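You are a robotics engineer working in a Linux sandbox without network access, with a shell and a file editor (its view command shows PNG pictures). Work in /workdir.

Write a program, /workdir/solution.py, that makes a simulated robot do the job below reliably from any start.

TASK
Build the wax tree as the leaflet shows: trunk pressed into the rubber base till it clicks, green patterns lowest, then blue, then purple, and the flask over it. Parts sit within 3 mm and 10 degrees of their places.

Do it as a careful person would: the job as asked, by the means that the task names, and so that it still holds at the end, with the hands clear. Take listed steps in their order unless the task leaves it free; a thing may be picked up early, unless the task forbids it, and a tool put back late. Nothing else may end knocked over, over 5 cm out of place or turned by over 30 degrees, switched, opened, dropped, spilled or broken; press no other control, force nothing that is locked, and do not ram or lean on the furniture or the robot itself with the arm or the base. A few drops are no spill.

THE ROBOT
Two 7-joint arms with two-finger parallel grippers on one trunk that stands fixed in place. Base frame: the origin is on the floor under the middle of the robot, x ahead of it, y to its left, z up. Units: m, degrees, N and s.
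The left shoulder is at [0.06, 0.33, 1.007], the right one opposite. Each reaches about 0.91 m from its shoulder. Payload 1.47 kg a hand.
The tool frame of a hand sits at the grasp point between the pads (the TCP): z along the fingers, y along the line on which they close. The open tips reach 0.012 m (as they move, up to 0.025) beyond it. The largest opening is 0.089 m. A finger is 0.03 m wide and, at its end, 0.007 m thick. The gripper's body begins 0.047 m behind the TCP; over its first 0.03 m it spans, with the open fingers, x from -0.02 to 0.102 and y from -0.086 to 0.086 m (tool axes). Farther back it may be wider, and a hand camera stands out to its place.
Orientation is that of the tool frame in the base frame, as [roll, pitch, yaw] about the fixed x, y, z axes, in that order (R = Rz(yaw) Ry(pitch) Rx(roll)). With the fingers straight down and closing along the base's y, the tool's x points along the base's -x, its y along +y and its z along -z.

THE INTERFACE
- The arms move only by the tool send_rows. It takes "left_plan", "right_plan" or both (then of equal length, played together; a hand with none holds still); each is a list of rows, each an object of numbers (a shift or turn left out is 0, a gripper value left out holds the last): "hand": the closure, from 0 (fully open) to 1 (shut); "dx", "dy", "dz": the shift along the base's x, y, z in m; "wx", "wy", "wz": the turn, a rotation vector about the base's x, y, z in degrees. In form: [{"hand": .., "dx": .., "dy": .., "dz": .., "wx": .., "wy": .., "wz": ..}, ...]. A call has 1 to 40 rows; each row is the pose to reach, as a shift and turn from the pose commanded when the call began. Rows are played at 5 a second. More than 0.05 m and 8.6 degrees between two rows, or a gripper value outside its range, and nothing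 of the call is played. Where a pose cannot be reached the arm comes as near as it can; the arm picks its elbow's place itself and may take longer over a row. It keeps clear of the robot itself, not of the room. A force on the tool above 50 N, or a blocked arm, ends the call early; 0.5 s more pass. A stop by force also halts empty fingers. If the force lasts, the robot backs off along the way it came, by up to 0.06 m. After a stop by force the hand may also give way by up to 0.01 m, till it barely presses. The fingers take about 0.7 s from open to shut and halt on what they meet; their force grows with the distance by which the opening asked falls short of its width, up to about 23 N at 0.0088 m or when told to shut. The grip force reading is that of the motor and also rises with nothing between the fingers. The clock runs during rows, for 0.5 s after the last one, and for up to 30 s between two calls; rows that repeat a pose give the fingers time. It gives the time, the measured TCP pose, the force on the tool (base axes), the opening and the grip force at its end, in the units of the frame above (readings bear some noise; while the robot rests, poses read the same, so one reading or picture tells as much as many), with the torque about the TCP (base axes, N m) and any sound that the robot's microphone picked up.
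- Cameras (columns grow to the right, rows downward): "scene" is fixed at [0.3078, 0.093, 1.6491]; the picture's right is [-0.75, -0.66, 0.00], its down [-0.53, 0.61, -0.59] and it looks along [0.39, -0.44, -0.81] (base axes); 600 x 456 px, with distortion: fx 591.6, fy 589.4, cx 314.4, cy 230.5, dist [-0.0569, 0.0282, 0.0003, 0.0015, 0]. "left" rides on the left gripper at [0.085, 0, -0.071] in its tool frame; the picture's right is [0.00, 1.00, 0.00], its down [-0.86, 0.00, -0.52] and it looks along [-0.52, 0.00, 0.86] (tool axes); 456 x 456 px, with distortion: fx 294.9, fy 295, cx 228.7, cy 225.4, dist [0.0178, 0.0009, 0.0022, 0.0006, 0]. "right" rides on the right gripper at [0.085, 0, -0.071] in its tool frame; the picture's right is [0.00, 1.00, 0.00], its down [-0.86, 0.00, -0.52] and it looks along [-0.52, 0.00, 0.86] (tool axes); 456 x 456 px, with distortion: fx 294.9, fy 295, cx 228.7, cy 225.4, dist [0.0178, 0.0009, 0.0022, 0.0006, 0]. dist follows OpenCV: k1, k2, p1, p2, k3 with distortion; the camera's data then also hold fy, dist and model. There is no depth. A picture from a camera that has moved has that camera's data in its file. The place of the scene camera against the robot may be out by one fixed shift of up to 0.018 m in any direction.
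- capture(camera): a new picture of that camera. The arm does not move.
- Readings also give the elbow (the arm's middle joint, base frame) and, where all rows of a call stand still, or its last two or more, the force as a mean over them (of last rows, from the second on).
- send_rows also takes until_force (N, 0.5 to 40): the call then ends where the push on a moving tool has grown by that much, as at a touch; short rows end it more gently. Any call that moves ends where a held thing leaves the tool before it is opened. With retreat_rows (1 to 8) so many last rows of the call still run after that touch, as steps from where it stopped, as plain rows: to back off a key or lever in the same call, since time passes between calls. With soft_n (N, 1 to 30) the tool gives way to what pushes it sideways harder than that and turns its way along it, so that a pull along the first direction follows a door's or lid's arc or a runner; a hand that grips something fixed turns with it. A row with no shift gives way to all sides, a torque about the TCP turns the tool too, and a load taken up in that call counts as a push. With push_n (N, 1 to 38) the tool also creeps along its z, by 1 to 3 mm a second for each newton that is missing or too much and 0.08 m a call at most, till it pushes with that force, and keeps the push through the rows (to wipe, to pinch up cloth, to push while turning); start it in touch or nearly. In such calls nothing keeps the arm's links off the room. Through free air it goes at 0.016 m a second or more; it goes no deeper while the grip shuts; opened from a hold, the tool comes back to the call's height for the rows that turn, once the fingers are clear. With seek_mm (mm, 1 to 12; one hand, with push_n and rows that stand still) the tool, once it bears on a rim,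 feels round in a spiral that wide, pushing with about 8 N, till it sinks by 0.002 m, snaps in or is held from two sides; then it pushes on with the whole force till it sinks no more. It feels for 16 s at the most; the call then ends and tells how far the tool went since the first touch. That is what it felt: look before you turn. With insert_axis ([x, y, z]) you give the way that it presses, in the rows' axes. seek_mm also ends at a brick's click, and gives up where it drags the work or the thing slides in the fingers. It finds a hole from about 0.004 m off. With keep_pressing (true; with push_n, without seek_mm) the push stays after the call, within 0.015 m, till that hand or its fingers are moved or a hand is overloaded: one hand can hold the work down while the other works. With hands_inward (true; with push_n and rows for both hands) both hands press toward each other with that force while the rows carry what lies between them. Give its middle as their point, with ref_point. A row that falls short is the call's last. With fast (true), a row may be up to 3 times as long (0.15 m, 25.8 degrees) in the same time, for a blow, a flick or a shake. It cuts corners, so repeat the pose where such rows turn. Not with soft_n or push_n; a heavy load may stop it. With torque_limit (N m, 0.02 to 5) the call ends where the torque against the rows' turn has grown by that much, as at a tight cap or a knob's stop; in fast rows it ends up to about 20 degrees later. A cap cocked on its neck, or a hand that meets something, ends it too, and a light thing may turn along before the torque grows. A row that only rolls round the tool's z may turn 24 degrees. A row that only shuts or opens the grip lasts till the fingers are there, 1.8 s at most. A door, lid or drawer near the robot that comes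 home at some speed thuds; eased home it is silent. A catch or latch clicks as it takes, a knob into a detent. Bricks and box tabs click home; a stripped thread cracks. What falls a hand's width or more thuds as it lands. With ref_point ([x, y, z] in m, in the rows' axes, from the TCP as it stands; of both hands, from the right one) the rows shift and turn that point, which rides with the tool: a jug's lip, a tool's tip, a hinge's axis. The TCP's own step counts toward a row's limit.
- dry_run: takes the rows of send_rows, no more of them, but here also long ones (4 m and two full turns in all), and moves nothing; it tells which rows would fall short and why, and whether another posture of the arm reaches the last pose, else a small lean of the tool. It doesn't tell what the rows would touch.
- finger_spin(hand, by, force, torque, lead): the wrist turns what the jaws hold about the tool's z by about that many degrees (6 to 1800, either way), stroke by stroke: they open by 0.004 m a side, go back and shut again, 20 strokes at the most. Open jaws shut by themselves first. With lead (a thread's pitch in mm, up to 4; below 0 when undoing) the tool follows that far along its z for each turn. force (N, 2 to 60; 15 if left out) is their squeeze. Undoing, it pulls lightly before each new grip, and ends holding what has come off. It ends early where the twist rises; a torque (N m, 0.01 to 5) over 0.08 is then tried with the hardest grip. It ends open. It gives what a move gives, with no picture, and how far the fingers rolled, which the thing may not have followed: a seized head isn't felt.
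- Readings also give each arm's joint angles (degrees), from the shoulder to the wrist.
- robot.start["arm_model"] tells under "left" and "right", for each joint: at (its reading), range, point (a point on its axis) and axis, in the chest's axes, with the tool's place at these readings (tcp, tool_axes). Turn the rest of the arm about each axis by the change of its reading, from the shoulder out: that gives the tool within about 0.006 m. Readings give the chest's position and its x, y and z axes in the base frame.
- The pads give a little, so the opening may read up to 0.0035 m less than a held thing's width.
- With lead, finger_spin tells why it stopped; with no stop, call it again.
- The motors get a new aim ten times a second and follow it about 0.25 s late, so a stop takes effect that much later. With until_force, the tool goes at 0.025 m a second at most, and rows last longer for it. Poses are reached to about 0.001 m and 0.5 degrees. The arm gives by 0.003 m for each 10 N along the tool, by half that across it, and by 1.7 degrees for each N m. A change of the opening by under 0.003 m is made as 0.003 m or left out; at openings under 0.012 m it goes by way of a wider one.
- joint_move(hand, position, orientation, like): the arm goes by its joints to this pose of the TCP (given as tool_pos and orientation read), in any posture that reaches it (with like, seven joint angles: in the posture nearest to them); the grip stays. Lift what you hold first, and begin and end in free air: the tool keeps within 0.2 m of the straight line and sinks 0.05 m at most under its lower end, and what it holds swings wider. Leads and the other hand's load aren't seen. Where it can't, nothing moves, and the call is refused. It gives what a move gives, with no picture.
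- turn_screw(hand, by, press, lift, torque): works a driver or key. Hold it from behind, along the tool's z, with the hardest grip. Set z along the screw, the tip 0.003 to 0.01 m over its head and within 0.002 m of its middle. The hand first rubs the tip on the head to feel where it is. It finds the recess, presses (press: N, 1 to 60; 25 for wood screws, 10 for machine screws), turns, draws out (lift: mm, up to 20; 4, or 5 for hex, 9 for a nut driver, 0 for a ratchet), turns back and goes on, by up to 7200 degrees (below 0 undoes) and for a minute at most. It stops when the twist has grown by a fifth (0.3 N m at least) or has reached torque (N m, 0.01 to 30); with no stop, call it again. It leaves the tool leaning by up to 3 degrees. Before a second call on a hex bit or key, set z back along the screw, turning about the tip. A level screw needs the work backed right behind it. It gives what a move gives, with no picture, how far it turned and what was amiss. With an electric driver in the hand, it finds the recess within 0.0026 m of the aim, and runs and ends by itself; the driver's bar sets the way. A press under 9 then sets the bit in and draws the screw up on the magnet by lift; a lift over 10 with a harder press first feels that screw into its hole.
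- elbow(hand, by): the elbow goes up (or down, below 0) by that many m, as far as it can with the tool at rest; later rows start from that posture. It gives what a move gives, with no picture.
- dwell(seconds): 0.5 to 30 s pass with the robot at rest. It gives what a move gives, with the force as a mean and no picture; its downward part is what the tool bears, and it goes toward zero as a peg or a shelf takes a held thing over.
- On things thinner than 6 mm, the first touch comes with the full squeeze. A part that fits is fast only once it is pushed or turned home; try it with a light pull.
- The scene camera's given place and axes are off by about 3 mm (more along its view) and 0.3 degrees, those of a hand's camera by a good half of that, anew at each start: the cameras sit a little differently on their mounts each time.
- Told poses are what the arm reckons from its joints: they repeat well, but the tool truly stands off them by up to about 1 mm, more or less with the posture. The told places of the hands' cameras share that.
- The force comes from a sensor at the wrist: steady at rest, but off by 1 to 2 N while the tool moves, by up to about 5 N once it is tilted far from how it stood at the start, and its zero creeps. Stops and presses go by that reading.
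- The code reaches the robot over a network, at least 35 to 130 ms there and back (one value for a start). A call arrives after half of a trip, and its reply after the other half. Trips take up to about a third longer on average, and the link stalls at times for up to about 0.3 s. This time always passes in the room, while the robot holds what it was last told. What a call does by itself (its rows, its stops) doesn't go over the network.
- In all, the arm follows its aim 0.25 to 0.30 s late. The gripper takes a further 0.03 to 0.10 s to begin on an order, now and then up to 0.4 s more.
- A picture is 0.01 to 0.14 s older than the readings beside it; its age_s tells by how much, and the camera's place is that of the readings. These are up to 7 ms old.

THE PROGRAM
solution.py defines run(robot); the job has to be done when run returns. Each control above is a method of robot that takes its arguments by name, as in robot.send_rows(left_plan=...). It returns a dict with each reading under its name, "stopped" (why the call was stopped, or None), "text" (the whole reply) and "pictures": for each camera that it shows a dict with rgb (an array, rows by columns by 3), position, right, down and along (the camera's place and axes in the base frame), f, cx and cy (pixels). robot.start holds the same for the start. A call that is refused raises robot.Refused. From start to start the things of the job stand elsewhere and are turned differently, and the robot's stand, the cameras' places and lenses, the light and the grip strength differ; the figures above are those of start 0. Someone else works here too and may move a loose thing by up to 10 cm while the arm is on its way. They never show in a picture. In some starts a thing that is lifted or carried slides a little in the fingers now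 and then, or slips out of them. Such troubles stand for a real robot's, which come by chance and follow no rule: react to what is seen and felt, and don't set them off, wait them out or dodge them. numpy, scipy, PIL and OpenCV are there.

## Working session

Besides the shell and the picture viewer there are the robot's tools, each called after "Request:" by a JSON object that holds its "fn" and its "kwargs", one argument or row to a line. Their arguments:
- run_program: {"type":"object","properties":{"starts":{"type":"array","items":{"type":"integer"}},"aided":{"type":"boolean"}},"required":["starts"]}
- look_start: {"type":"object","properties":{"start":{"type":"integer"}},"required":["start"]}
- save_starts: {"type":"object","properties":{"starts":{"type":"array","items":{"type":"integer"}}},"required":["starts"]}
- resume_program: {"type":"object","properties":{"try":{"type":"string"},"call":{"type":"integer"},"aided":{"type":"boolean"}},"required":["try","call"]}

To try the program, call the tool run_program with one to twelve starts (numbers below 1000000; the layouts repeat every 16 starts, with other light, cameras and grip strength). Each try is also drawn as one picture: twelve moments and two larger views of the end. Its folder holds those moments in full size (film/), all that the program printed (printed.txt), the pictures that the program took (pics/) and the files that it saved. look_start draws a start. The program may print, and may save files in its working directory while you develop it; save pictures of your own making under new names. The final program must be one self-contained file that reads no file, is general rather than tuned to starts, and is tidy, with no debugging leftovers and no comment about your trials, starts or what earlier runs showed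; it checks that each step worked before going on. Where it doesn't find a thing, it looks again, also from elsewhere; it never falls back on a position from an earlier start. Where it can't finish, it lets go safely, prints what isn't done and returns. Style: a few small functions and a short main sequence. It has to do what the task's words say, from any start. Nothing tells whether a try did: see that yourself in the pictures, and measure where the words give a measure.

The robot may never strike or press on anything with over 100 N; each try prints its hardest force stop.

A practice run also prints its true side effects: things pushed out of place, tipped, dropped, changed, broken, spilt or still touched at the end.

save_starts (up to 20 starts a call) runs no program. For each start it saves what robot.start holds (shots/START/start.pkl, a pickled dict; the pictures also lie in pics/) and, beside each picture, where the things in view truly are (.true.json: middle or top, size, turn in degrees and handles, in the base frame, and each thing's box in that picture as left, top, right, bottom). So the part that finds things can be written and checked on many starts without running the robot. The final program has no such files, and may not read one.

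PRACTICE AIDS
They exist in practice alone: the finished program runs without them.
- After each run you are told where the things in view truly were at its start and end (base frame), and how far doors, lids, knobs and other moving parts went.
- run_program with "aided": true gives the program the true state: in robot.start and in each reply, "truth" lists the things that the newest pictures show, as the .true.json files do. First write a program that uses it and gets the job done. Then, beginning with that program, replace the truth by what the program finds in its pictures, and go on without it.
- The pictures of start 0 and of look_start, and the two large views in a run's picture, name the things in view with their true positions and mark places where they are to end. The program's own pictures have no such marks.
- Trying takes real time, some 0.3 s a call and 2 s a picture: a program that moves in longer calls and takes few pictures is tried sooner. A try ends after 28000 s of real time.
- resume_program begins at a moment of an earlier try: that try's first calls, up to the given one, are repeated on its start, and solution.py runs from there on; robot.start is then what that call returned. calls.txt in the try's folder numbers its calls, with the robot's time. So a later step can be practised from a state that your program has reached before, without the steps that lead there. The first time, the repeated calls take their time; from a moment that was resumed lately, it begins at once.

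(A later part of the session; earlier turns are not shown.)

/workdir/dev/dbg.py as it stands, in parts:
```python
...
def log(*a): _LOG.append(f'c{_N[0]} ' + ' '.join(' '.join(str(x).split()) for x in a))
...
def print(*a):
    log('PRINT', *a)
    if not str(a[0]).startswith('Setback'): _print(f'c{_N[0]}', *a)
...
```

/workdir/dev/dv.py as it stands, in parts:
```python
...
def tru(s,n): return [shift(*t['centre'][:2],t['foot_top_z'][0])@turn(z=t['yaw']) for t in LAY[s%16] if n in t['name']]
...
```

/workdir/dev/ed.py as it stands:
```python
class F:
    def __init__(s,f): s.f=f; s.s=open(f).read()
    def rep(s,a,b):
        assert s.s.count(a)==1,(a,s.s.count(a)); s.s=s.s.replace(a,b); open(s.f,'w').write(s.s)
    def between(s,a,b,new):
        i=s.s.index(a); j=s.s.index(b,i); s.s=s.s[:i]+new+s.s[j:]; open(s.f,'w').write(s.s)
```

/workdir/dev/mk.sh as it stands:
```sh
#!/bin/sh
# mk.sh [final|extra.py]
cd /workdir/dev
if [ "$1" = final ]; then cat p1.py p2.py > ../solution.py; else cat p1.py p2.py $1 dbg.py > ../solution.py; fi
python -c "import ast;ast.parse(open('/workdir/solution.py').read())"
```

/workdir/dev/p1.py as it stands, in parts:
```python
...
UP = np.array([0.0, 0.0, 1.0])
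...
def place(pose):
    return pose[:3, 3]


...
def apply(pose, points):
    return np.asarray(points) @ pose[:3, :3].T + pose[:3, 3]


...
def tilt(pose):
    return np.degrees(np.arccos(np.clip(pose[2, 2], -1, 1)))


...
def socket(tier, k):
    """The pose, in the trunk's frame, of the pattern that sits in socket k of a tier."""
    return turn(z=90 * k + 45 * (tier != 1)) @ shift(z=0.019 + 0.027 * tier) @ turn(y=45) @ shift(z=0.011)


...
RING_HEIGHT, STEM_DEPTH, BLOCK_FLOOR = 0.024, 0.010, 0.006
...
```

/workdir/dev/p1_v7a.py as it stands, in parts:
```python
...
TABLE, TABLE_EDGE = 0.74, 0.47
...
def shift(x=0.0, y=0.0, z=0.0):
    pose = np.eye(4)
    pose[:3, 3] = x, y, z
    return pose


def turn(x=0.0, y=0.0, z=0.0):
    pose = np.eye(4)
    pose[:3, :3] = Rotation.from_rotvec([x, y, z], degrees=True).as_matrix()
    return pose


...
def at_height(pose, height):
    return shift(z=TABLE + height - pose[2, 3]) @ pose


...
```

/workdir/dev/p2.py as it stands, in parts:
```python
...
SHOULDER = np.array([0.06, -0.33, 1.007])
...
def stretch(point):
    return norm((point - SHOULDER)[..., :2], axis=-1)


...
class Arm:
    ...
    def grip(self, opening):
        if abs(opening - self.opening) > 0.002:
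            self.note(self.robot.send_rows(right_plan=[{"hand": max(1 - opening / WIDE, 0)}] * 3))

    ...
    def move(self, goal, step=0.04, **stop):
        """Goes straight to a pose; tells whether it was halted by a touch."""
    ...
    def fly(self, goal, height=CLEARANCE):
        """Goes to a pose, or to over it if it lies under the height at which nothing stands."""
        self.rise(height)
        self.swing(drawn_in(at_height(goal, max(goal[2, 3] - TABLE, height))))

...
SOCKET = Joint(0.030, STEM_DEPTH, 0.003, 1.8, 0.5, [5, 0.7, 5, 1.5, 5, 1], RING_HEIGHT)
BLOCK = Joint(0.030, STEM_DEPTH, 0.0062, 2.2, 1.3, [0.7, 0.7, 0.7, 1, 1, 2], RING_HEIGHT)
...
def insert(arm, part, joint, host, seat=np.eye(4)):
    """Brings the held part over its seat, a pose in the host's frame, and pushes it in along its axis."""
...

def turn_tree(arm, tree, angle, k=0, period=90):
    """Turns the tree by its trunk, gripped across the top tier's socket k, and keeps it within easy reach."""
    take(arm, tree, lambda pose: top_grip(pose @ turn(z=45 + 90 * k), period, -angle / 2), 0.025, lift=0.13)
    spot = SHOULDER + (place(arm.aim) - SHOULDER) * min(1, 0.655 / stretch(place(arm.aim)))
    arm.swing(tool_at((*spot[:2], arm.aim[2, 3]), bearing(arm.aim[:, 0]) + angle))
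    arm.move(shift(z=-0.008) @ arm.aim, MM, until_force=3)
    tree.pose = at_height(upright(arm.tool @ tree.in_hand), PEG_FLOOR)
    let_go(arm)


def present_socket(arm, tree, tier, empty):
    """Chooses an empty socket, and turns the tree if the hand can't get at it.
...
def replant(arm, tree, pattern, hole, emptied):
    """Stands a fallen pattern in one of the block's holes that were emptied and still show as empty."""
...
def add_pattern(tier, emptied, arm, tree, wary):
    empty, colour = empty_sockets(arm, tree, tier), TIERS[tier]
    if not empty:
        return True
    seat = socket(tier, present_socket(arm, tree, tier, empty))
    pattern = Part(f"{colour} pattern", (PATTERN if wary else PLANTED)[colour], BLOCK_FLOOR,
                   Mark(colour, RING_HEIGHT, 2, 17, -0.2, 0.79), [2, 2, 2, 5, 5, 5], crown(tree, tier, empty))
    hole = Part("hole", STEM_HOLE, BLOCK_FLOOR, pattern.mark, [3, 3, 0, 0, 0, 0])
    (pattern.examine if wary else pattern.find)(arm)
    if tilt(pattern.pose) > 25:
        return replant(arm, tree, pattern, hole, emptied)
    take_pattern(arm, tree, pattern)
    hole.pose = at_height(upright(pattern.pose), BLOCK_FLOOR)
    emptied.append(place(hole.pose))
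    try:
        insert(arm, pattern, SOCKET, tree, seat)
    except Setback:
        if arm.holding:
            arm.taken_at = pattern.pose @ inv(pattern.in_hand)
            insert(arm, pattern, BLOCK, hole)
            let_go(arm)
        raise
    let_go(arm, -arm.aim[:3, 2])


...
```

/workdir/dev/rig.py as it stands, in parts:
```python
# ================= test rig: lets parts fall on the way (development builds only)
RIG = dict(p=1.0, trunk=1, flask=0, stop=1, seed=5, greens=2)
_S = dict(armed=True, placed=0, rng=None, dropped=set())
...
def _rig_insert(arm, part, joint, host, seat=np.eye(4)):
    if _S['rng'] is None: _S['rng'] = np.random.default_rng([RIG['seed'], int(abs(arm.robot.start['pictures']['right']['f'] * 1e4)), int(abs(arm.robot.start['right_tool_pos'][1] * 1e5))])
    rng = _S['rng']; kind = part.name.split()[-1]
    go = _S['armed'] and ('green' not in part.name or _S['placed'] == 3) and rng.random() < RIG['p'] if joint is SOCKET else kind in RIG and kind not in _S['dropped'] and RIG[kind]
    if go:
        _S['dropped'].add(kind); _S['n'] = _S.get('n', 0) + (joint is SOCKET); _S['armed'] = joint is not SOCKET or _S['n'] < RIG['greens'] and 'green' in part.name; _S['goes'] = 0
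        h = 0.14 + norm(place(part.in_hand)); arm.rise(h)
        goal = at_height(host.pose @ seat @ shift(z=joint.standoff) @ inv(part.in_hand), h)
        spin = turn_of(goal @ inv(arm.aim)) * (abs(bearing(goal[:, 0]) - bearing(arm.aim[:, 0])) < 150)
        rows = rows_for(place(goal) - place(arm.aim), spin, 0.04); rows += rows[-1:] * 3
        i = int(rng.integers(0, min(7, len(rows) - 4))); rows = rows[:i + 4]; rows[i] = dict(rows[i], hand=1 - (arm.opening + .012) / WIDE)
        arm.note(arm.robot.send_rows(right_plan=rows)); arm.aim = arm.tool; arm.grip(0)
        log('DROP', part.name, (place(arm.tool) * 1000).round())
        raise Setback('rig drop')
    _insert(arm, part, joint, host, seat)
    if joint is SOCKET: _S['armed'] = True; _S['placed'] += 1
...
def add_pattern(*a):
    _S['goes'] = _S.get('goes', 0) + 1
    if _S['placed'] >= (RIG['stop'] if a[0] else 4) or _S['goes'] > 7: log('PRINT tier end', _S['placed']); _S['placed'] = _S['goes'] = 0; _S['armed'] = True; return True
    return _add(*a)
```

Request:
{"fn": "run_program", "kwargs": {
  "starts": [33,34,37,38,40,43,45,47],
  "aided": true
}}

```text
start 33: the program ran to its end; ended at 1573 s after 922 calls; force stops 0; side effects: none; picture: runs/027_start33/film.png
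truly, at the start (base frame, m): rubber sprue base middle [0.705, -0.38, 0.752], turned -90.0 degrees; wax band pattern middle [0.606, -0.136, 0.763], turned -99.0 degrees; wax band pattern middle [0.599, -0.177, 0.763], turned -99.0 degrees; wax band pattern middle [0.592, -0.218, 0.763], turned -99.0 degrees; wax band pattern middle [0.585, -0.26, 0.763], turned -99.0 degrees; wax signet pattern middle [0.651, -0.143, 0.764], turned -99.0 degrees; wax signet pattern middle [0.644, -0.184, 0.764], turned -99.0 degrees; wax signet pattern middle [0.637, -0.226, 0.764], turned -99.0 degrees; wax signet pattern middle [0.631, -0.267, 0.764], turned -99.0 degrees; wax bezel pattern middle [0.696, -0.151, 0.766], turned -99.0 degrees; wax bezel pattern middle [0.69, -0.192, 0.766], turned -99.0 degrees; wax bezel pattern middle [0.683, -0.233, 0.766], turned -99.0 degrees; wax bezel pattern middle [0.676, -0.275, 0.766], turned -99.0 degrees; casting flask middle [0.803, -0.509, 0.805], turned -85.0 degrees; wax sprue trunk middle [0.607, -0.592, 0.801], turned -84.0 degrees; trunk holder middle [0.607, -0.592, 0.75], turned -84.0 degrees
truly, at the end (base frame, m): rubber sprue base middle [0.709, -0.383, 0.752], turned -28.0 degrees; wax band pattern middle [0.73, -0.376, 0.791], turned 28.0 degrees; wax band pattern middle [0.673, -0.317, 0.744], turned -128.0 degrees; wax band pattern middle [0.689, -0.389, 0.791], turned -148.0 degrees; wax band pattern middle [0.716, -0.404, 0.791], turned -60.0 degrees; wax signet pattern middle [0.647, -0.142, 0.764], turned -99.0 degrees; wax signet pattern middle [0.69, -0.373, 0.819], turned -39.0 degrees; wax signet pattern middle [0.634, -0.226, 0.764], turned -99.0 degrees; wax signet pattern middle [0.628, -0.267, 0.764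], turned -99.0 degrees; wax bezel pattern middle [0.694, -0.149, 0.766], turned -97.0 degrees; wax bezel pattern middle [0.687, -0.191, 0.766], turned -76.0 degrees; wax bezel pattern middle [0.68, -0.232, 0.766], turned -99.0 degrees; wax bezel pattern middle [0.7, -0.297, 0.752], turned -139.0 degrees; casting flask middle [0.803, -0.509, 0.805], turned -85.0 degrees; wax sprue trunk middle [0.709, -0.383, 0.806], turned 153.0 degrees; pattern block middle [0.638, -0.204, 0.748], turned -99.0 degrees
c922 The wax tree is built.
c922 pics 217 setbacks 18 real s 1302

start 34: the program ran to its end; ended at 1853 s after 996 calls; force stops 0; side effects: none; picture: runs/027_start34/film.png
truly, at the start (base frame, m): rubber sprue base middle [0.709, -0.366, 0.752], turned -114.0 degrees; wax band pattern middle [0.587, -0.069, 0.763], turned -107.0 degrees; wax band pattern middle [0.575, -0.109, 0.763], turned -107.0 degrees; wax band pattern middle [0.563, -0.149, 0.763], turned -107.0 degrees; wax band pattern middle [0.55, -0.189, 0.763], turned -107.0 degrees; wax signet pattern middle [0.631, -0.082, 0.764], turned -107.0 degrees; wax signet pattern middle [0.619, -0.122, 0.764], turned -107.0 degrees; wax signet pattern middle [0.607, -0.163, 0.764], turned -107.0 degrees; wax signet pattern middle [0.594, -0.203, 0.764], turned -107.0 degrees; wax bezel pattern middle [0.675, -0.096, 0.766], turned -107.0 degrees; wax bezel pattern middle [0.663, -0.136, 0.766], turned -107.0 degrees; wax bezel pattern middle [0.65, -0.176, 0.766], turned -107.0 degrees; wax bezel pattern middle [0.638, -0.216, 0.766], turned -107.0 degrees; casting flask middle [0.794, -0.65, 0.805], turned -123.0 degrees; wax sprue trunk middle [0.576, -0.509, 0.801],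 turned -94.0 degrees; trunk holder middle [0.576, -0.509, 0.75], turned -94.0 degrees
truly, at the end (base frame, m): rubber sprue base middle [0.711, -0.367, 0.752], turned 64.0 degrees; wax band pattern middle [0.704, -0.347, 0.791], turned 119.0 degrees; wax band pattern middle [0.717, -0.388, 0.791], turned -62.0 degrees; wax band pattern middle [0.69, -0.374, 0.791], turned -174.0 degrees; wax band pattern middle [0.731, -0.361, 0.791], turned 7.0 degrees; wax signet pattern middle [0.632, -0.079, 0.764], turned -108.0 degrees; wax signet pattern middle [0.619, -0.121, 0.764], turned -108.0 degrees; wax signet pattern middle [0.691, -0.357, 0.819], turned 142.0 degrees; wax signet pattern middle [0.593, -0.201, 0.764], turned -109.0 degrees; wax bezel pattern middle [0.676, -0.093, 0.766], turned -109.0 degrees; wax bezel pattern middle [0.661, -0.134, 0.766], turned -109.0 degrees; wax bezel pattern middle [0.648, -0.175, 0.766], turned -107.0 degrees; wax bezel pattern middle [0.703, -0.345, 0.847], turned 107.0 degrees; casting flask middle [0.794, -0.65, 0.805], turned -123.0 degrees; wax sprue trunk middle [0.711, -0.367, 0.806], turned -116.0 degrees; pattern block middle [0.612, -0.14, 0.748], turned -108.0 degrees
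c996 The wax tree is built.
c996 pics 190 setbacks 7 real s 1624

start 37: the program ran to its end; ended at 2067 s after 1149 calls; force stops 0; side effects: none; picture: runs/027_start37/film.png
truly, at the start (base frame, m): rubber sprue base middle [0.687, -0.418, 0.752], turned -83.0 degrees; wax band pattern middle [0.607, -0.126, 0.763], turned -56.0 degrees; wax band pattern middle [0.63, -0.161, 0.763], turned -56.0 degrees; wax band pattern middle [0.654, -0.196, 0.763], turned -56.0 degrees; wax band pattern middle [0.677, -0.231, 0.763], turned -56.0 degrees; wax signet pattern middle [0.645, -0.101, 0.764], turned -56.0 degrees; wax signet pattern middle [0.669, -0.136, 0.764], turned -56.0 degrees; wax signet pattern middle [0.692, -0.171, 0.764], turned -56.0 degrees; wax signet pattern middle [0.715, -0.206, 0.764], turned -56.0 degrees; wax bezel pattern middle [0.684, -0.075, 0.766], turned -56.0 degrees; wax bezel pattern middle [0.707, -0.11, 0.766], turned -56.0 degrees; wax bezel pattern middle [0.73, -0.145, 0.766], turned -56.0 degrees; wax bezel pattern middle [0.753, -0.18, 0.766], turned -56.0 degrees; casting flask middle [0.731, -0.643, 0.805], turned -93.0 degrees; wax sprue trunk middle [0.556, -0.479, 0.801], turned -96.0 degrees; trunk holder middle [0.556, -0.479, 0.75], turned -96.0 degrees
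truly, at the end (base frame, m): rubber sprue base middle [0.69, -0.414, 0.752], turned -31.0 degrees; wax band pattern middle [0.685, -0.393, 0.791], turned -87.0 degrees; wax band pattern middle [0.669, -0.419, 0.791], turned -177.0 degrees; wax band pattern middle [0.71, -0.408, 0.791], turned 24.0 degrees; wax band pattern middle [0.695, -0.435, 0.791], turned -87.0 degrees; wax signet pattern middle [0.67, -0.403, 0.819], turned -19.0 degrees; wax signet pattern middle [0.669, -0.136, 0.764], turned -56.0 degrees; wax signet pattern middle [0.693, -0.171, 0.764], turned -56.0 degrees; wax signet pattern middle [0.714, -0.206, 0.764], turned -79.0 degrees; wax bezel pattern middle [0.684, -0.076, 0.766], turned -56.0 degrees; wax bezel pattern middle [0.708, -0.111, 0.766], turned -56.0 degrees; wax bezel pattern middle [0.684, -0.391, 0.847], turned 106.0 degrees; wax bezel pattern middle [0.754, -0.18, 0.766], turned -56.0 degrees; casting flask middle [0.731, -0.643, 0.805], turned -93.0 degrees; wax sprue trunk middle [0.69, -0.414, 0.806], turned -121.0 degrees; trunk holder middle [0.556, -0.479, 0.75], turned -96.0 degrees
c1149 The wax tree is built.
c1149 pics 192 setbacks 5 real s 1982

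start 38: the program ran to its end; ended at 1962 s after 1172 calls; force stops 0; side effects: none; picture: runs/027_start38/film.png
truly, at the start (base frame, m): rubber sprue base middle [0.665, -0.365, 0.752], turned -122.0 degrees; wax band pattern middle [0.662, -0.084, 0.763], turned -98.0 degrees; wax band pattern middle [0.656, -0.126, 0.763], turned -98.0 degrees; wax band pattern middle [0.65, -0.167, 0.763], turned -98.0 degrees; wax band pattern middle [0.645, -0.209, 0.763], turned -98.0 degrees; wax signet pattern middle [0.708, -0.09, 0.764], turned -98.0 degrees; wax signet pattern middle [0.702, -0.132, 0.764], turned -98.0 degrees; wax signet pattern middle [0.696, -0.174, 0.764], turned -98.0 degrees; wax signet pattern middle [0.69, -0.215, 0.764], turned -98.0 degrees; wax bezel pattern middle [0.753, -0.097, 0.766], turned -98.0 degrees; wax bezel pattern middle [0.747, -0.138, 0.766], turned -98.0 degrees; wax bezel pattern middle [0.741, -0.18, 0.766], turned -98.0 degrees; wax bezel pattern middle [0.736, -0.222, 0.766], turned -98.0 degrees; casting flask middle [0.768, -0.66, 0.805], turned -127.0 degrees; wax sprue trunk middle [0.72, -0.514, 0.801], turned -59.0 degrees; scrap tray middle [0.695, 0.1, 0.754], turned -90.0 degrees
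truly, at the end (base frame, m): rubber sprue base middle [0.667, -0.365, 0.752], turned 63.0 degrees; wax band pattern middle [0.647, -0.371, 0.791], turned -158.0 degrees; wax band pattern middle [0.687, -0.359, 0.791], turned 7.0 degrees; wax band pattern middle [0.674, -0.386, 0.791], turned -84.0 degrees; wax band pattern middle [0.661, -0.345, 0.791], turned 117.0 degrees; wax signet pattern middle [0.709, -0.089, 0.764], turned -97.0 degrees; wax signet pattern middle [0.702, -0.132, 0.764], turned -98.0 degrees; wax signet pattern middle [0.647, -0.355, 0.819], turned -38.0 degrees; wax signet pattern middle [0.691, -0.215, 0.764], turned -98.0 degrees; wax bezel pattern middle [0.753, -0.095, 0.766], turned -98.0 degrees; wax bezel pattern middle [0.748, -0.138, 0.766], turned -98.0 degrees; wax bezel pattern middle [0.742, -0.18, 0.766], turned -98.0 degrees; wax bezel pattern middle [0.66, -0.343, 0.847], turned -75.0 degrees; casting flask middle [0.768, -0.66, 0.805], turned -127.0 degrees; wax sprue trunk middle [0.667, -0.365, 0.806], turned -117.0 degrees; pattern block middle [0.699, -0.152, 0.748], turned -98.0 degrees
c1172 The wax tree is built.
c1172 pics 190 setbacks 6 real s 1576

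start 40: the program ran to its end; ended at 1945 s after 1091 calls; force stops 0; side effects: none; picture: runs/027_start40/film.png
truly, at the start (base frame, m): rubber sprue base middle [0.727, -0.41, 0.752], turned -94.0 degrees; wax band pattern middle [0.657, -0.122, 0.763], turned -112.0 degrees; wax band pattern middle [0.641, -0.161, 0.763], turned -112.0 degrees; wax band pattern middle [0.625, -0.2, 0.763], turned -112.0 degrees; wax band pattern middle [0.61, -0.239, 0.763], turned -112.0 degrees; wax signet pattern middle [0.699, -0.139, 0.764], turned -112.0 degrees; wax signet pattern middle [0.684, -0.178, 0.764], turned -112.0 degrees; wax signet pattern middle [0.668, -0.217, 0.764], turned -112.0 degrees; wax signet pattern middle [0.653, -0.256, 0.764], turned -112.0 degrees; wax bezel pattern middle [0.742, -0.156, 0.766], turned -112.0 degrees; wax bezel pattern middle [0.726, -0.195, 0.766], turned -112.0 degrees; wax bezel pattern middle [0.711, -0.234, 0.766], turned -112.0 degrees; wax bezel pattern middle [0.695, -0.273, 0.766], turned -112.0 degrees; casting flask middle [0.737, -0.623, 0.805], turned -70.0 degrees; wax sprue trunk middle [0.599, -0.467, 0.801], turned -77.0 degrees; trunk holder middle [0.599, -0.467, 0.75], turned -77.0 degrees
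truly, at the end (base frame, m): rubber sprue base middle [0.712, -0.407, 0.752], turned -31.0 degrees; wax band pattern middle [0.707, -0.387, 0.791], turned 115.0 degrees; wax band pattern middle [0.717, -0.428, 0.791], turned -87.0 degrees; wax band pattern middle [0.732, -0.402, 0.791], turned 12.0 degrees; wax band pattern middle [0.691, -0.413, 0.791], turned -177.0 degrees; wax signet pattern middle [0.696, -0.139, 0.764], turned -112.0 degrees; wax signet pattern middle [0.681, -0.178, 0.764], turned -111.0 degrees; wax signet pattern middle [0.665, -0.217, 0.764], turned -111.0 degrees; wax signet pattern middle [0.693, -0.396, 0.819], turned -19.0 degrees; wax bezel pattern middle [0.739, -0.156, 0.766], turned -112.0 degrees; wax bezel pattern middle [0.723, -0.195, 0.766], turned -111.0 degrees; wax bezel pattern middle [0.706, -0.385, 0.847], turned -77.0 degrees; wax bezel pattern middle [0.693, -0.273, 0.766], turned -111.0 degrees; casting flask middle [0.737, -0.623, 0.805], turned -70.0 degrees; wax sprue trunk middle [0.712, -0.407, 0.806], turned 59.0 degrees; trunk holder middle [0.599, -0.467, 0.75], turned -76.0 degrees
c1091 The wax tree is built.
c1091 pics 196 setbacks 5 real s 1748

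start 43: the program ran to its end; ended at 2086 s after 1178 calls; force stops 0; side effects: none; picture: runs/027_start43/film.png
truly, at the start (base frame, m): rubber sprue base middle [0.704, -0.399, 0.752], turned -58.0 degrees; wax band pattern middle [0.652, -0.033, 0.763], turned -108.0 degrees; wax band pattern middle [0.639, -0.073, 0.763], turned -108.0 degrees; wax band pattern middle [0.626, -0.113, 0.763], turned -108.0 degrees; wax band pattern middle [0.613, -0.153, 0.763], turned -108.0 degrees; wax signet pattern middle [0.696, -0.047, 0.764], turned -108.0 degrees; wax signet pattern middle [0.683, -0.087, 0.764], turned -108.0 degrees; wax signet pattern middle [0.67, -0.127, 0.764], turned -108.0 degrees; wax signet pattern middle [0.657, -0.167, 0.764], turned -108.0 degrees; wax bezel pattern middle [0.74, -0.061, 0.766], turned -108.0 degrees; wax bezel pattern middle [0.727, -0.101, 0.766], turned -108.0 degrees; wax bezel pattern middle [0.714, -0.141, 0.766], turned -108.0 degrees; wax bezel pattern middle [0.701, -0.181, 0.766], turned -108.0 degrees; casting flask middle [0.8, -0.592, 0.805], turned -73.0 degrees; wax sprue trunk middle [0.601, -0.573, 0.801], turned -112.0 degrees; trunk holder middle [0.601, -0.573, 0.75], turned -112.0 degrees
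truly, at the end (base frame, m): rubber sprue base middle [0.706, -0.402, 0.752], turned -29.0 degrees; wax band pattern middle [0.7, -0.381, 0.791], turned -86.0 degrees; wax band pattern middle [0.727, -0.396, 0.791], turned 16.0 degrees; wax band pattern middle [0.685, -0.408, 0.791], turned -176.0 degrees; wax band pattern middle [0.711, -0.423, 0.791], turned -66.0 degrees; wax signet pattern middle [0.694, -0.046, 0.764], turned -108.0 degrees; wax signet pattern middle [0.687, -0.391, 0.819], turned 139.0 degrees; wax signet pattern middle [0.669, -0.127, 0.764], turned -108.0 degrees; wax signet pattern middle [0.657, -0.166, 0.764], turned -107.0 degrees; wax bezel pattern middle [0.738, -0.06, 0.766], turned -108.0 degrees; wax bezel pattern middle [0.725, -0.1, 0.766], turned -108.0 degrees; wax bezel pattern middle [0.7, -0.38, 0.847], turned -73.0 degrees; wax bezel pattern middle [0.701, -0.18, 0.766], turned -108.0 degrees; casting flask middle [0.8, -0.592, 0.805], turned -73.0 degrees; wax sprue trunk middle [0.706, -0.402, 0.806], turned -29.0 degrees; pattern block middle [0.676, -0.106, 0.748], turned -108.0 degrees
c1178 The wax tree is built.
c1178 pics 212 setbacks 7 real s 1854

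start 45: the program ran to its end; ended at 1580 s after 883 calls; force stops 0; side effects: none; picture: runs/027_start45/film.png
truly, at the start (base frame, m): rubber sprue base middle [0.744, -0.357, 0.752], turned -85.0 degrees; wax band pattern middle [0.62, -0.103, 0.763], turned -84.0 degrees; wax band pattern middle [0.625, -0.144, 0.763], turned -84.0 degrees; wax band pattern middle [0.63, -0.186, 0.763], turned -84.0 degrees; wax band pattern middle [0.634, -0.228, 0.763], turned -84.0 degrees; wax signet pattern middle [0.666, -0.097, 0.764], turned -84.0 degrees; wax signet pattern middle [0.671, -0.139, 0.764], turned -84.0 degrees; wax signet pattern middle [0.675, -0.181, 0.764], turned -84.0 degrees; wax signet pattern middle [0.68, -0.223, 0.764], turned -84.0 degrees; wax bezel pattern middle [0.712, -0.092, 0.766], turned -84.0 degrees; wax bezel pattern middle [0.716, -0.134, 0.766], turned -84.0 degrees; wax bezel pattern middle [0.721, -0.176, 0.766], turned -84.0 degrees; wax bezel pattern middle [0.726, -0.218, 0.766], turned -84.0 degrees; casting flask middle [0.844, -0.521, 0.805], turned -81.0 degrees; wax sprue trunk middle [0.581, -0.479, 0.801], turned -129.0 degrees; trunk holder middle [0.581, -0.479, 0.75], turned -129.0 degrees
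truly, at the end (base frame, m): rubber sprue base middle [0.716, -0.357, 0.752], turned -26.0 degrees; wax band pattern middle [0.709, -0.336, 0.791], turned 113.0 degrees; wax band pattern middle [0.695, -0.364, 0.791], turned -175.0 degrees; wax band pattern middle [0.736, -0.35, 0.791], turned 7.0 degrees; wax band pattern middle [0.723, -0.377, 0.791], turned -82.0 degrees; wax signet pattern middle [0.666, -0.1, 0.764], turned -83.0 degrees; wax signet pattern middle [0.671, -0.142, 0.764], turned -83.0 degrees; wax signet pattern middle [0.571, -0.212, 0.744], turned -72.0 degrees; wax signet pattern middle [0.695, -0.347, 0.819], turned 166.0 degrees; wax bezel pattern middle [0.712, -0.095, 0.766], turned -83.0 degrees; wax bezel pattern middle [0.716, -0.137, 0.766], turned -83.0 degrees; wax bezel pattern middle [0.708, -0.334, 0.846], turned -82.0 degrees; wax bezel pattern middle [0.726, -0.22, 0.766], turned -84.0 degrees; casting flask middle [0.844, -0.521, 0.805], turned -81.0 degrees; wax sprue trunk middle [0.716, -0.357, 0.806], turned -26.0 degrees; pattern block middle [0.673, -0.163, 0.748], turned -84.0 degrees
c883 The wax tree is built.
c883 pics 161 setbacks 5 real s 1366

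start 47: the program ran to its end; ended at 1727 s after 996 calls; force stops 0; side effects: none; picture: runs/027_start47/film.png
truly, at the start (base frame, m): rubber sprue base middle [0.703, -0.372, 0.752], turned -87.0 degrees; wax band pattern middle [0.646, -0.061, 0.763], turned -94.0 degrees; wax band pattern middle [0.643, -0.103, 0.763], turned -94.0 degrees; wax band pattern middle [0.64, -0.145, 0.763], turned -94.0 degrees; wax band pattern middle [0.637, -0.186, 0.763], turned -94.0 degrees; wax signet pattern middle [0.691, -0.064, 0.764], turned -94.0 degrees; wax signet pattern middle [0.689, -0.106, 0.764], turned -94.0 degrees; wax signet pattern middle [0.686, -0.148, 0.764], turned -94.0 degrees; wax signet pattern middle [0.683, -0.189, 0.764], turned -94.0 degrees; wax bezel pattern middle [0.737, -0.067, 0.766], turned -94.0 degrees; wax bezel pattern middle [0.734, -0.109, 0.766], turned -94.0 degrees; wax bezel pattern middle [0.732, -0.151, 0.766], turned -94.0 degrees; wax bezel pattern middle [0.729, -0.193, 0.766], turned -94.0 degrees; casting flask middle [0.77, -0.635, 0.805], turned -76.0 degrees; wax sprue trunk middle [0.598, -0.596, 0.801], turned -64.0 degrees; scrap tray middle [0.695, 0.1, 0.754], turned -90.0 degrees
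truly, at the end (base frame, m): rubber sprue base middle [0.706, -0.371, 0.752], turned -26.0 degrees; wax band pattern middle [0.686, -0.378, 0.791], turned -165.0 degrees; wax band pattern middle [0.726, -0.364, 0.791], turned 7.0 degrees; wax band pattern middle [0.699, -0.351, 0.791], turned 116.0 degrees; wax band pattern middle [0.713, -0.391, 0.791], turned -84.0 degrees; wax signet pattern middle [0.69, -0.063, 0.764], turned -94.0 degrees; wax signet pattern middle [0.687, -0.105, 0.764], turned -94.0 degrees; wax signet pattern middle [0.682, -0.148, 0.764], turned -95.0 degrees; wax signet pattern middle [0.686, -0.361, 0.819], turned 165.0 degrees; wax bezel pattern middle [0.735, -0.067, 0.766], turned -94.0 degrees; wax bezel pattern middle [0.733, -0.108, 0.766], turned -94.0 degrees; wax bezel pattern middle [0.729, -0.151, 0.766], turned -94.0 degrees; wax bezel pattern middle [0.699, -0.349, 0.847], turned -78.0 degrees; casting flask middle [0.77, -0.635, 0.805], turned -76.0 degrees; wax sprue trunk middle [0.706, -0.371, 0.806], turned 63.0 degrees; pattern block middle [0.685, -0.126, 0.748], turned -94.0 degrees
c996 The wax tree is built.
c996 pics 183 setbacks 5 real s 1592
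```

```bash
cd /workdir/dev; ./l4 027 700
```

```text
33: 
  DROPc22 LAY t14 t14 t14 t12 t12 t2 g9 g0 g1 g0  
  DROPc273 [300 miss] [332 miss] [360 miss] [388 miss] [416 miss] [444 miss] [472 miss] [473 tier end 3]  
  DROPc490 LAY H-1 b0 [708 tier end 1]  
  DROPc726 [753 miss] [781 miss] [809 miss] [837 miss] [865 miss] [893 miss] [921 miss] [922 tier end 0]
34: {c19 stop9} [19 slip]  
  DROPc50 LAY LAY [166 it found no way there; n] t2 g1 g9 g1 g2  
  DROPc364 H2  
  DROPc430 H5 g1 [533 tier end 4] 
  DROPc551 LAY H3 b1 [727 tier end 1]  
  DROPc745 LAY LAY H4 p1 [996 tier end 1]
37:  
  DROPc22 LAY t12 t2 g0 g1 g1  
  DROPc263 LAY H10 H10 H10 H10 ..34.. H2  
  DROPc442 LAY H4 g0 [615 tier end 4]  
  DROPc633 LAY H8 H2 LAY H2 b8 b0 [988 tier end 1] 
  DROPc1006 p4 p4 p4 p5 p5 p5 p1 [1149 tier end 1]
38:  
  DROPc22 LAY t2 g0 g0 g1  
  DROPc251 LAY H4  
  DROPc488 LAY [653 slip] H2 g1 [778 tier end 4] 
  DROPc796 LAY H3 b1 [971 tier end 1]  
  DROPc989 LAY H4 p2 [1172 tier end 1]
40:  
  DROPc22 LAY LAY t2 g1 g1 g0  
  DROPc299 LAY H4  
  DROPc478 H10 H4 LAY H4 g1 [730 tier end 4]  
  DROPc748 H3 b2 [859 tier end 1]  
  DROPc877 LAY LAY H3 p8 p1 [1091 tier end 1]
43:  
  DROPc22 LAY t2 g1 g1 g1  
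  DROPc272 LAY H3 
  DROPc439 LAY H5 {c603 stop9} [603 slip] {c635 stop1} [635 slip] LAY H12 H12 H12 H12 ..16.. H2 g1 [782 tier end 4]  
  DROPc800 LAY H4 b1 [973 tier end 1]  
  DROPc991 LAY H4 p1 [1178 tier end 1]
45:  
  DROPc22 LAY t2 g1 g0 g1  
  DROPc264 LAY H1  
  DROPc367 LAY H4 g0 [547 tier end 4]  
  DROPc565 H2 b1 [642 tier end 1]  
  DROPc660 LAY H4 p2 [883 tier end 1]
47:  
  DROPc23 LAY t2 g0 g1 g0  
  DROPc264 LAY H10 H10 H10 H10 ..16.. H-0  
  DROPc402 LAY H4 g1 [597 tier end 4]  
  DROPc615 LAY H4 b1 [801 tier end 1]  
  DROPc819 LAY H4 p1 [996 tier end 1]
```

```bash
cd /workdir/dev; grep -E "CHOOSE|fit track" ../runs/027_start33/log.txt | awk -F'[c ]' '($2>273 && $2<400)||($2>726 && $2<815)' | grep -v "red+black" | cut -c1-130; grep -E "mv take" ../runs/027_start33/log.txt | awk -F'[c ]' '($2>273 && $2<335)||($2>726 && $2<785)' | grep " 4 " | cut -c1-130
```

```text
c292 CHOOSE stand_up yaw 97 lean 0 open 35 reach 107 room -1.3 misses 0 [135. 0. 0.]
c296 fit track v56,57,58,61 green q 0.79 at [ 685.8 -327.6 743. ] yaw -128.2 head 142 tilt 88.2 ax 1.00 d [-0. -0.5 0. -0.3 -0.2 1
c324 CHOOSE stand_up yaw -22 lean 50 open 28 reach 258 room -5.1 misses 1 [15. 50. 0.01]
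c328 fit track v67,68,69,72 green q 0.80 at [ 686.1 -327.7 742.6] yaw 51.5 head 143 tilt 86.6 ax 0.92 d [ 0.2 0.1 -0.1 -0.8 -0.3 4
c352 CHOOSE stand_up yaw 128 lean 0 open 28 reach 111 room -5.2 misses 2 [165. 0. 0.]
c356 fit track v76,77,78,81 green q 0.73 at [ 685.9 -327.7 742.8] yaw -128.3 head 142 tilt 87.7 ax 0.98 d [-0.2 0.1 -0.1 1.4 -0.2 
c380 CHOOSE stand_up yaw 113 lean 0 open 31 reach 106 room -2.9 misses 3 [150. 0. -0.01]
c384 fit track v85,86,87,90 green q 0.77 at [ 686.1 -327.9 742.7] yaw 51.9 head 143 tilt 87.1 ax 0.96 d [ 0. 0.2 -0.2 -0.2 -0.1 4.
c745 CHOOSE stand_up yaw 103 lean 0 open 25 reach 76 room -2.3 misses 7 [345. 0. 0.]
c749 fit track v157,158,159,162 purple q 0.97 at [ 690.8 -282.8 757.9] yaw 48.8 head -62 tilt 111.4 ax 0.65 d [ 0.4 -0.2 0.2 0.1 0
c773 CHOOSE stand_up yaw -63 lean 50 open 26 reach 128 room -2.4 misses 8 [180. 50. 0.01]
c777 fit track v166,167,168,171 purple q 0.97 at [ 691.4 -282.3 758.1] yaw 47.5 head -63 tilt 110.8 ax 0.65 d [ 0.1 -0.1 -0.1 -0.3
c801 CHOOSE stand_up yaw 116 lean 0 open 26 reach 79 room -2.0 misses 9 [0. 0. 0.01]
c805 fit track v175,176,177,180 purple q 0.96 at [ 692.1 -281.9 758.2] yaw -133.7 head -64 tilt 111.3 ax 0.65 d [-0.2 0. 0.1 -0.3 
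c298 mv take [ 670.6 -312.4 764.7] yaw 97 lean 0 4 HALT off [ 0.4 0.1 15.4] f [-0.8 -0.8 1.5] w 0.0353 0.1 [ 22 43 -25 91 22 51 -1
c330 mv take [ 657.4 -309.4 764.4] yaw -22 lean 50 4 HALT off [ 0.2 0.1 19. ] f [-2.1 -2.8 0.8] w 0.0279 0.0 [ 9 30 -5 117 -124 22
c751 mv take [ 701.4 -302.4 770.1] yaw 103 lean 0 4 HALT off [ 0.4 0.2 10.8] f [-0.1 -0.9 1. ] w 0.0248 0.1 [ 20 49 -24 80 22 55 -
c779 mv take [ 696.9 -293.2 770. ] yaw -63 lean 50 4 HALT off [ 0. -0.7 9.4] f [-2.6 -1.8 1.8] w 0.0257 0.1 [ 16 45 0 92 -66 55 12
```

```bash
cd /workdir/dev; cp p2.py p2_v7.py; cp p1.py p1_v7.py; cat > e38.py <<'E'
from ed import F
f=F('p2.py')
f.rep('''def turn_tree(arm, tree, angle, k=0, period=90):
    """Turns the tree by its trunk, gripped across the top tier's socket k, and keeps it within easy reach."""''','''def move_tree(arm, tree, angle, k=0, period=90, aside=0):
    """Turns and shifts the tree by its trunk, gripped across the top tier's socket k; it stays within easy reach."""''')
f.rep('''    spot = SHOULDER + (place(arm.aim) - SHOULDER) * min(1, 0.655 / stretch(place(arm.aim)))
''','''    spot = place(arm.aim) + aside
    spot = SHOULDER + (spot - SHOULDER) * min(1, 0.655 / stretch(spot))
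''')
f.s=f.s.replace('turn_tree(','move_tree(')
f.rep('''    seat = socket(tier, present_socket(arm, tree, tier, empty))
''','''    k = present_socket(arm, tree, tier, empty)
''')
f.rep('''    if tilt(pattern.pose) > 25:
        return replant(arm, tree, pattern, hole, emptied)
''','''    if tilt(pattern.pose) > 25:
        # The tree makes way for a pattern that lies beside its base and has escaped the fingers.
        gap = place(tree.pose) - apply(pattern.pose, UP * RING_HEIGHT)
        if arm.misses and 0.058 < norm(gap) < 0.09 and (tier < 2 or len(empty) > 2):
            return move_tree(arm, tree, 0, k - 1, 180, gap / norm(gap) * 0.033)
        return replant(arm, tree, pattern, hole, emptied)
''')
f.rep('''insert(arm, pattern, SOCKET, tree, seat)''','''insert(arm, pattern, SOCKET, tree, socket(tier, k))''')
E
python e38.py; python - <<'E'
from dv import *
for s in range(16):
    b=place(tru(s,'rubber')[0]); P=tru(s,'signet'); c=np.mean([place(p) for p in P],0); R=P[0][:3,:3]
    q=abs((b-c)@R)[:2]-[.0875,.0725]
    print(s,'gap',round((norm(np.maximum(q,0))-.058)*1000),'flask',round((norm((place(tru(s,'flask')[0])-b)[:2])-.108)*1000),'holder',round((norm((place(tru(s,'sprue trunk')[0])-b)[:2])-.058-.04)*1000),end=' | ')
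E
cat rig2.py | head -40
```

```text
0 gap 33 flask 146 holder 119 | 1 gap 19 flask 55 holder 135 | 2 gap 71 flask 189 holder 97 | 3 gap 60 flask 120 holder 58 | 4 gap 72 flask 189 holder 99 | 5 gap 95 flask 121 holder 47 | 6 gap 69 flask 204 holder 61 | 7 gap 113 flask 114 holder 95 | 8 gap 48 flask 105 holder 42 | 9 gap 140 flask 171 holder 55 | 10 gap 74 flask 145 holder 101 | 11 gap 129 flask 108 holder 104 | 12 gap 79 flask 181 holder 62 | 13 gap 58 flask 84 holder 106 | 14 gap 67 flask 185 holder 54 | 15 gap 99 flask 163 holder 149 | 

# ================= test rig: false grips (development builds only)
RIG = dict(slides=(1, 3, 5, 7, 9, 11), seed=3)
_S = dict(placed=0, rng=None, slid=set())
def _rng(arm):
    if _S['rng'] is None: _S['rng'] = np.random.default_rng([RIG['seed'], int(np.sum(arm.robot.start['pictures']['right']['rgb']))])
    return _S['rng']
_take = take
def take(arm, part, grip_for, *a, **k):
    if 'pattern' in part.name and _S['placed'] in RIG['slides'] and _S['placed'] not in _S['slid']:
        _S['slid'].add(_S['placed']); r = _rng(arm); ang = r.uniform(0, 6.28); d = r.uniform(.003, .009); th = r.uniform(-6, 6)
        off = shift(d * np.cos(ang), 0, d * np.sin(ang) + .021) @ turn(y=th) @ shift(z=-.021); log('PRINT RIG slide %.1f %.1f %.0f' % (-d * np.cos(ang) * 1e3, -d * np.sin(ang) * 1e3, -th))
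        _take(arm, part, lambda p: grip_for(p) @ off, *a, **k); part.in_hand = off @ part.in_hand; arm.taken_at = arm.taken_at @ inv(off)
    else: _take(arm, part, grip_for, *a, **k)
_insert = insert
def _rig_insert(arm, part, joint, host, seat=np.eye(4)):
    _insert(arm, part, joint, host, seat)
    if joint is SOCKET: _S['placed'] += 1
insert = _rig_insert
```

```bash
cd /workdir/dev; python - <<'E'
s=open('rig.py').read()
s=s.replace("RIG = dict(p=1.0, trunk=1, flask=0, stop=1, seed=5, greens=2)","RIG = dict(p=1.0, trunk=0, flask=0, stop=1, seed=6, greens=1)")
i=s.index("        goal = at_height(host.pose"); j=s.index("        log('DROP'")
s=s[:i]+'''        way = (place(part.pose) - place(host.pose)) * [1, 1, 0]; way = apply(turn(z=rng.uniform(-15, 15)), way / norm(way))
        r = rng.uniform(.036, .05) if 'purple' in part.name else rng.uniform(.07, .078)
        foot = place(host.pose) + way * r; foot[2] = TABLE + (.12 if 'purple' in part.name else .065)
        goal = shift(*foot - place(arm.aim @ part.in_hand)) @ arm.aim
        arm.fly(goal); arm.move(goal, until_force=3); arm.grip(.03); arm.grip(0)
'''+s[j:]
s=s.replace("_S['goes'] > 7","_S['goes'] > 9")
open('rig3.py','w').write(s)
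E
cat > rig4.py <<'E'


# ================= test rig: believed places are made wrong on the way (development builds only)
_S = dict(rng=None, done=set())
def _jog(arm, part, key, p):
    if _S['rng'] is None: _S['rng'] = np.random.default_rng([1, int(np.sum(arm.robot.start['pictures']['right']['rgb']))])
    r = _S['rng']
    if key in _S['done'] or r.random() > p: return
    _S['done'].add(key); d = r.choice([r.uniform(.008, .03), r.uniform(.03, .1)]); a = r.uniform(0, 6.28); th = r.uniform(-25, 25) * r.integers(2)
    part.pose = shift(d * np.cos(a), d * np.sin(a)) @ part.pose @ turn(z=th); log('PRINT RIG %s %.0f %.0f' % (key, d * 1e3, th))
_take = take
def take(arm, part, *a, **k):
    _jog(arm, part, 'T' + part.name[:2], .4 if 'pattern' in part.name else .5 if part.name == 'base' else 1); _take(arm, part, *a, **k)
_insert = insert
def _rig_insert(arm, part, joint, host, seat=np.eye(4)):
    if joint is not BLOCK: _jog(arm, host, 'I' + part.name[:2], .4 if 'pattern' in part.name else 1)
    _insert(arm, part, joint, host, seat)
insert = _rig_insert
_seats = peg_seats
def peg_seats(arm, tree):
    _jog(arm, tree, 'S', 1); return _seats(arm, tree)
_empty = empty_sockets
def empty_sockets(arm, tree, tier):
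    if tree.pose is not None: _jog(arm, tree, 'E%d' % tier, .15)
    return _empty(arm, tree, tier)
E
./mk.sh rig3.py
```

```text
(no output)
```

Request:
{"fn": "run_program", "kwargs": {
  "starts": [17,32,33,40],
  "aided": true
}}

```text
start 17: the program ran to its end; ended at 1698 s after 957 calls; force stops 0; side effects: none; picture: runs/028_start17/film.png
truly, at the start (base frame, m): rubber sprue base middle [0.705, -0.38, 0.752], turned -90.0 degrees; wax band pattern middle [0.606, -0.136, 0.763], turned -99.0 degrees; wax band pattern middle [0.599, -0.177, 0.763], turned -99.0 degrees; wax band pattern middle [0.592, -0.218, 0.763], turned -99.0 degrees; wax band pattern middle [0.585, -0.26, 0.763], turned -99.0 degrees; wax signet pattern middle [0.651, -0.143, 0.764], turned -99.0 degrees; wax signet pattern middle [0.644, -0.184, 0.764], turned -99.0 degrees; wax signet pattern middle [0.637, -0.226, 0.764], turned -99.0 degrees; wax signet pattern middle [0.631, -0.267, 0.764], turned -99.0 degrees; wax bezel pattern middle [0.696, -0.151, 0.766], turned -99.0 degrees; wax bezel pattern middle [0.69, -0.192, 0.766], turned -99.0 degrees; wax bezel pattern middle [0.683, -0.233, 0.766], turned -99.0 degrees; wax bezel pattern middle [0.676, -0.275, 0.766], turned -99.0 degrees; casting flask middle [0.803, -0.509, 0.805], turned -85.0 degrees; wax sprue trunk middle [0.607, -0.592, 0.801], turned -84.0 degrees; scrap tray middle [0.695, 0.1, 0.754], turned -90.0 degrees
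truly, at the end (base frame, m): rubber sprue base middle [0.71, -0.411, 0.752], turned -27.0 degrees; wax band pattern middle [0.704, -0.391, 0.791], turned 118.0 degrees; wax band pattern middle [0.73, -0.405, 0.791], turned 13.0 degrees; wax band pattern middle [0.717, -0.432, 0.791], turned -79.0 degrees; wax band pattern middle [0.689, -0.419, 0.791], turned -152.0 degrees; wax signet pattern middle [0.649, -0.144, 0.764], turned -101.0 degrees; wax signet pattern middle [0.69, -0.401, 0.819], turned -38.0 degrees; wax signet pattern middle [0.634, -0.226, 0.764], turned -101.0 degrees; wax signet pattern middle [0.626, -0.268, 0.764], turned -101.0 degrees; wax bezel pattern middle [0.695, -0.152, 0.766], turned -101.0 degrees; wax bezel pattern middle [0.687, -0.194, 0.766], turned -101.0 degrees; wax bezel pattern middle [0.703, -0.389, 0.847], turned 109.0 degrees; wax bezel pattern middle [0.671, -0.276, 0.766], turned -101.0 degrees; casting flask middle [0.803, -0.509, 0.805], turned -85.0 degrees; wax sprue trunk middle [0.71, -0.411, 0.806], turned -27.0 degrees; pattern block middle [0.638, -0.206, 0.748], turned -101.0 degrees
c957 The wax tree is built.
c957 pics 151 setbacks 5 real s 1050

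start 32: the program ran to its end; ended at 1469 s after 862 calls; force stops 0; side effects: none; picture: runs/028_start32/film.png
truly, at the start (base frame, m): rubber sprue base middle [0.669, -0.397, 0.752], turned -84.0 degrees; wax band pattern middle [0.594, -0.167, 0.763], turned -57.0 degrees; wax band pattern middle [0.616, -0.202, 0.763], turned -57.0 degrees; wax band pattern middle [0.639, -0.237, 0.763], turned -57.0 degrees; wax band pattern middle [0.661, -0.273, 0.763], turned -57.0 degrees; wax signet pattern middle [0.632, -0.142, 0.764], turned -57.0 degrees; wax signet pattern middle [0.655, -0.177, 0.764], turned -57.0 degrees; wax signet pattern middle [0.678, -0.213, 0.764], turned -57.0 degrees; wax signet pattern middle [0.7, -0.248, 0.764], turned -57.0 degrees; wax bezel pattern middle [0.671, -0.117, 0.766], turned -57.0 degrees; wax bezel pattern middle [0.694, -0.152, 0.766], turned -57.0 degrees; wax bezel pattern middle [0.716, -0.188, 0.766], turned -57.0 degrees; wax bezel pattern middle [0.739, -0.223, 0.766], turned -57.0 degrees; casting flask middle [0.839, -0.587, 0.805], turned -115.0 degrees; wax sprue trunk middle [0.643, -0.614, 0.801], turned -89.0 degrees; scrap tray middle [0.695, 0.1, 0.754], turned -90.0 degrees
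truly, at the end (base frame, m): rubber sprue base middle [0.667, -0.395, 0.752], turned -32.0 degrees; wax band pattern middle [0.663, -0.374, 0.791], turned 91.0 degrees; wax band pattern middle [0.672, -0.416, 0.791], turned -66.0 degrees; wax band pattern middle [0.688, -0.39, 0.791], turned 10.0 degrees; wax band pattern middle [0.646, -0.4, 0.791], turned -179.0 degrees; wax signet pattern middle [0.648, -0.383, 0.819], turned 136.0 degrees; wax signet pattern middle [0.655, -0.177, 0.764], turned -58.0 degrees; wax signet pattern middle [0.678, -0.212, 0.764], turned -58.0 degrees; wax signet pattern middle [0.7, -0.248, 0.764], turned -58.0 degrees; wax bezel pattern middle [0.685, -0.378, 0.752], turned 83.0 degrees; wax bezel pattern middle [0.694, -0.152, 0.766], turned -58.0 degrees; wax bezel pattern middle [0.717, -0.188, 0.766], turned -58.0 degrees; wax bezel pattern middle [0.739, -0.223, 0.766], turned -58.0 degrees; casting flask middle [0.839, -0.587, 0.805], turned -115.0 degrees; wax sprue trunk middle [0.667, -0.395, 0.806], turned -32.0 degrees; pattern block middle [0.667, -0.195, 0.748], turned -58.0 degrees
c862 The wax tree is built.
c862 pics 181 setbacks 13 real s 947

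start 33: the program ran to its end; ended at 1474 s after 868 calls; force stops 0; side effects: none; picture: runs/028_start33/film.png
truly, at the start (base frame, m): rubber sprue base middle [0.705, -0.38, 0.752], turned -90.0 degrees; wax band pattern middle [0.606, -0.136, 0.763], turned -99.0 degrees; wax band pattern middle [0.599, -0.177, 0.763], turned -99.0 degrees; wax band pattern middle [0.592, -0.218, 0.763], turned -99.0 degrees; wax band pattern middle [0.585, -0.26, 0.763], turned -99.0 degrees; wax signet pattern middle [0.651, -0.143, 0.764], turned -99.0 degrees; wax signet pattern middle [0.644, -0.184, 0.764], turned -99.0 degrees; wax signet pattern middle [0.637, -0.226, 0.764], turned -99.0 degrees; wax signet pattern middle [0.631, -0.267, 0.764], turned -99.0 degrees; wax bezel pattern middle [0.696, -0.151, 0.766], turned -99.0 degrees; wax bezel pattern middle [0.69, -0.192, 0.766], turned -99.0 degrees; wax bezel pattern middle [0.683, -0.233, 0.766], turned -99.0 degrees; wax bezel pattern middle [0.676, -0.275, 0.766], turned -99.0 degrees; casting flask middle [0.803, -0.509, 0.805], turned -85.0 degrees; wax sprue trunk middle [0.607, -0.592, 0.801], turned -84.0 degrees; trunk holder middle [0.607, -0.592, 0.75], turned -84.0 degrees
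truly, at the end (base frame, m): rubber sprue base middle [0.708, -0.381, 0.752], turned -28.0 degrees; wax band pattern middle [0.728, -0.374, 0.791], turned 6.0 degrees; wax band pattern middle [0.701, -0.36, 0.791], turned -85.0 degrees; wax band pattern middle [0.714, -0.401, 0.791], turned -84.0 degrees; wax band pattern middle [0.687, -0.387, 0.791], turned -174.0 degrees; wax signet pattern middle [0.652, -0.143, 0.764], turned -99.0 degrees; wax signet pattern middle [0.645, -0.184, 0.764], turned -99.0 degrees; wax signet pattern middle [0.638, -0.226, 0.764], turned -99.0 degrees; wax signet pattern middle [0.688, -0.371, 0.819], turned -16.0 degrees; wax bezel pattern middle [0.697, -0.15, 0.766], turned -99.0 degrees; wax bezel pattern middle [0.69, -0.192, 0.766], turned -99.0 degrees; wax bezel pattern middle [0.684, -0.233, 0.766], turned -99.0 degrees; wax bezel pattern middle [0.701, -0.358, 0.847], turned -73.0 degrees; casting flask middle [0.803, -0.509, 0.805], turned -85.0 degrees; wax sprue trunk middle [0.708, -0.381, 0.806], turned -28.0 degrees; pattern block middle [0.641, -0.205, 0.748], turned -99.0 degrees
c868 The wax tree is built.
c868 pics 122 setbacks 3 real s 917

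start 40: the program ran to its end; ended at 2235 s after 1336 calls; force stops 0; side effects: none; picture: runs/028_start40/film.png
truly, at the start (base frame, m): rubber sprue base middle [0.727, -0.41, 0.752], turned -94.0 degrees; wax band pattern middle [0.657, -0.122, 0.763], turned -112.0 degrees; wax band pattern middle [0.641, -0.161, 0.763], turned -112.0 degrees; wax band pattern middle [0.625, -0.2, 0.763], turned -112.0 degrees; wax band pattern middle [0.61, -0.239, 0.763], turned -112.0 degrees; wax signet pattern middle [0.699, -0.139, 0.764], turned -112.0 degrees; wax signet pattern middle [0.684, -0.178, 0.764], turned -112.0 degrees; wax signet pattern middle [0.668, -0.217, 0.764], turned -112.0 degrees; wax signet pattern middle [0.653, -0.256, 0.764], turned -112.0 degrees; wax bezel pattern middle [0.742, -0.156, 0.766], turned -112.0 degrees; wax bezel pattern middle [0.726, -0.195, 0.766], turned -112.0 degrees; wax bezel pattern middle [0.711, -0.234, 0.766], turned -112.0 degrees; wax bezel pattern middle [0.695, -0.273, 0.766], turned -112.0 degrees; casting flask middle [0.737, -0.623, 0.805], turned -70.0 degrees; wax sprue trunk middle [0.599, -0.467, 0.801], turned -77.0 degrees; trunk holder middle [0.599, -0.467, 0.75], turned -77.0 degrees
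truly, at the end (base frame, m): rubber sprue base middle [0.711, -0.406, 0.752], turned -30.0 degrees; wax band pattern middle [0.706, -0.385, 0.791], turned 94.0 degrees; wax band pattern middle [0.731, -0.4, 0.791], turned 26.0 degrees; wax band pattern middle [0.717, -0.426, 0.791], turned -63.0 degrees; wax band pattern middle [0.69, -0.412, 0.791], turned -154.0 degrees; wax signet pattern middle [0.7, -0.141, 0.764], turned -111.0 degrees; wax signet pattern middle [0.685, -0.18, 0.764], turned -111.0 degrees; wax signet pattern middle [0.692, -0.394, 0.819], turned 85.0 degrees; wax signet pattern middle [0.654, -0.259, 0.764], turned -113.0 degrees; wax bezel pattern middle [0.727, -0.386, 0.752], turned 85.0 degrees; wax bezel pattern middle [0.728, -0.197, 0.766], turned -111.0 degrees; wax bezel pattern middle [0.711, -0.236, 0.766], turned -111.0 degrees; wax bezel pattern middle [0.695, -0.275, 0.766], turned -111.0 degrees; casting flask middle [0.737, -0.623, 0.805], turned -70.0 degrees; wax sprue trunk middle [0.711, -0.406, 0.806], turned -30.0 degrees; pattern block middle [0.677, -0.199, 0.748], turned -111.0 degrees
c1336 The wax tree is built.
c1336 pics 222 setbacks 14 real s 1322
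```

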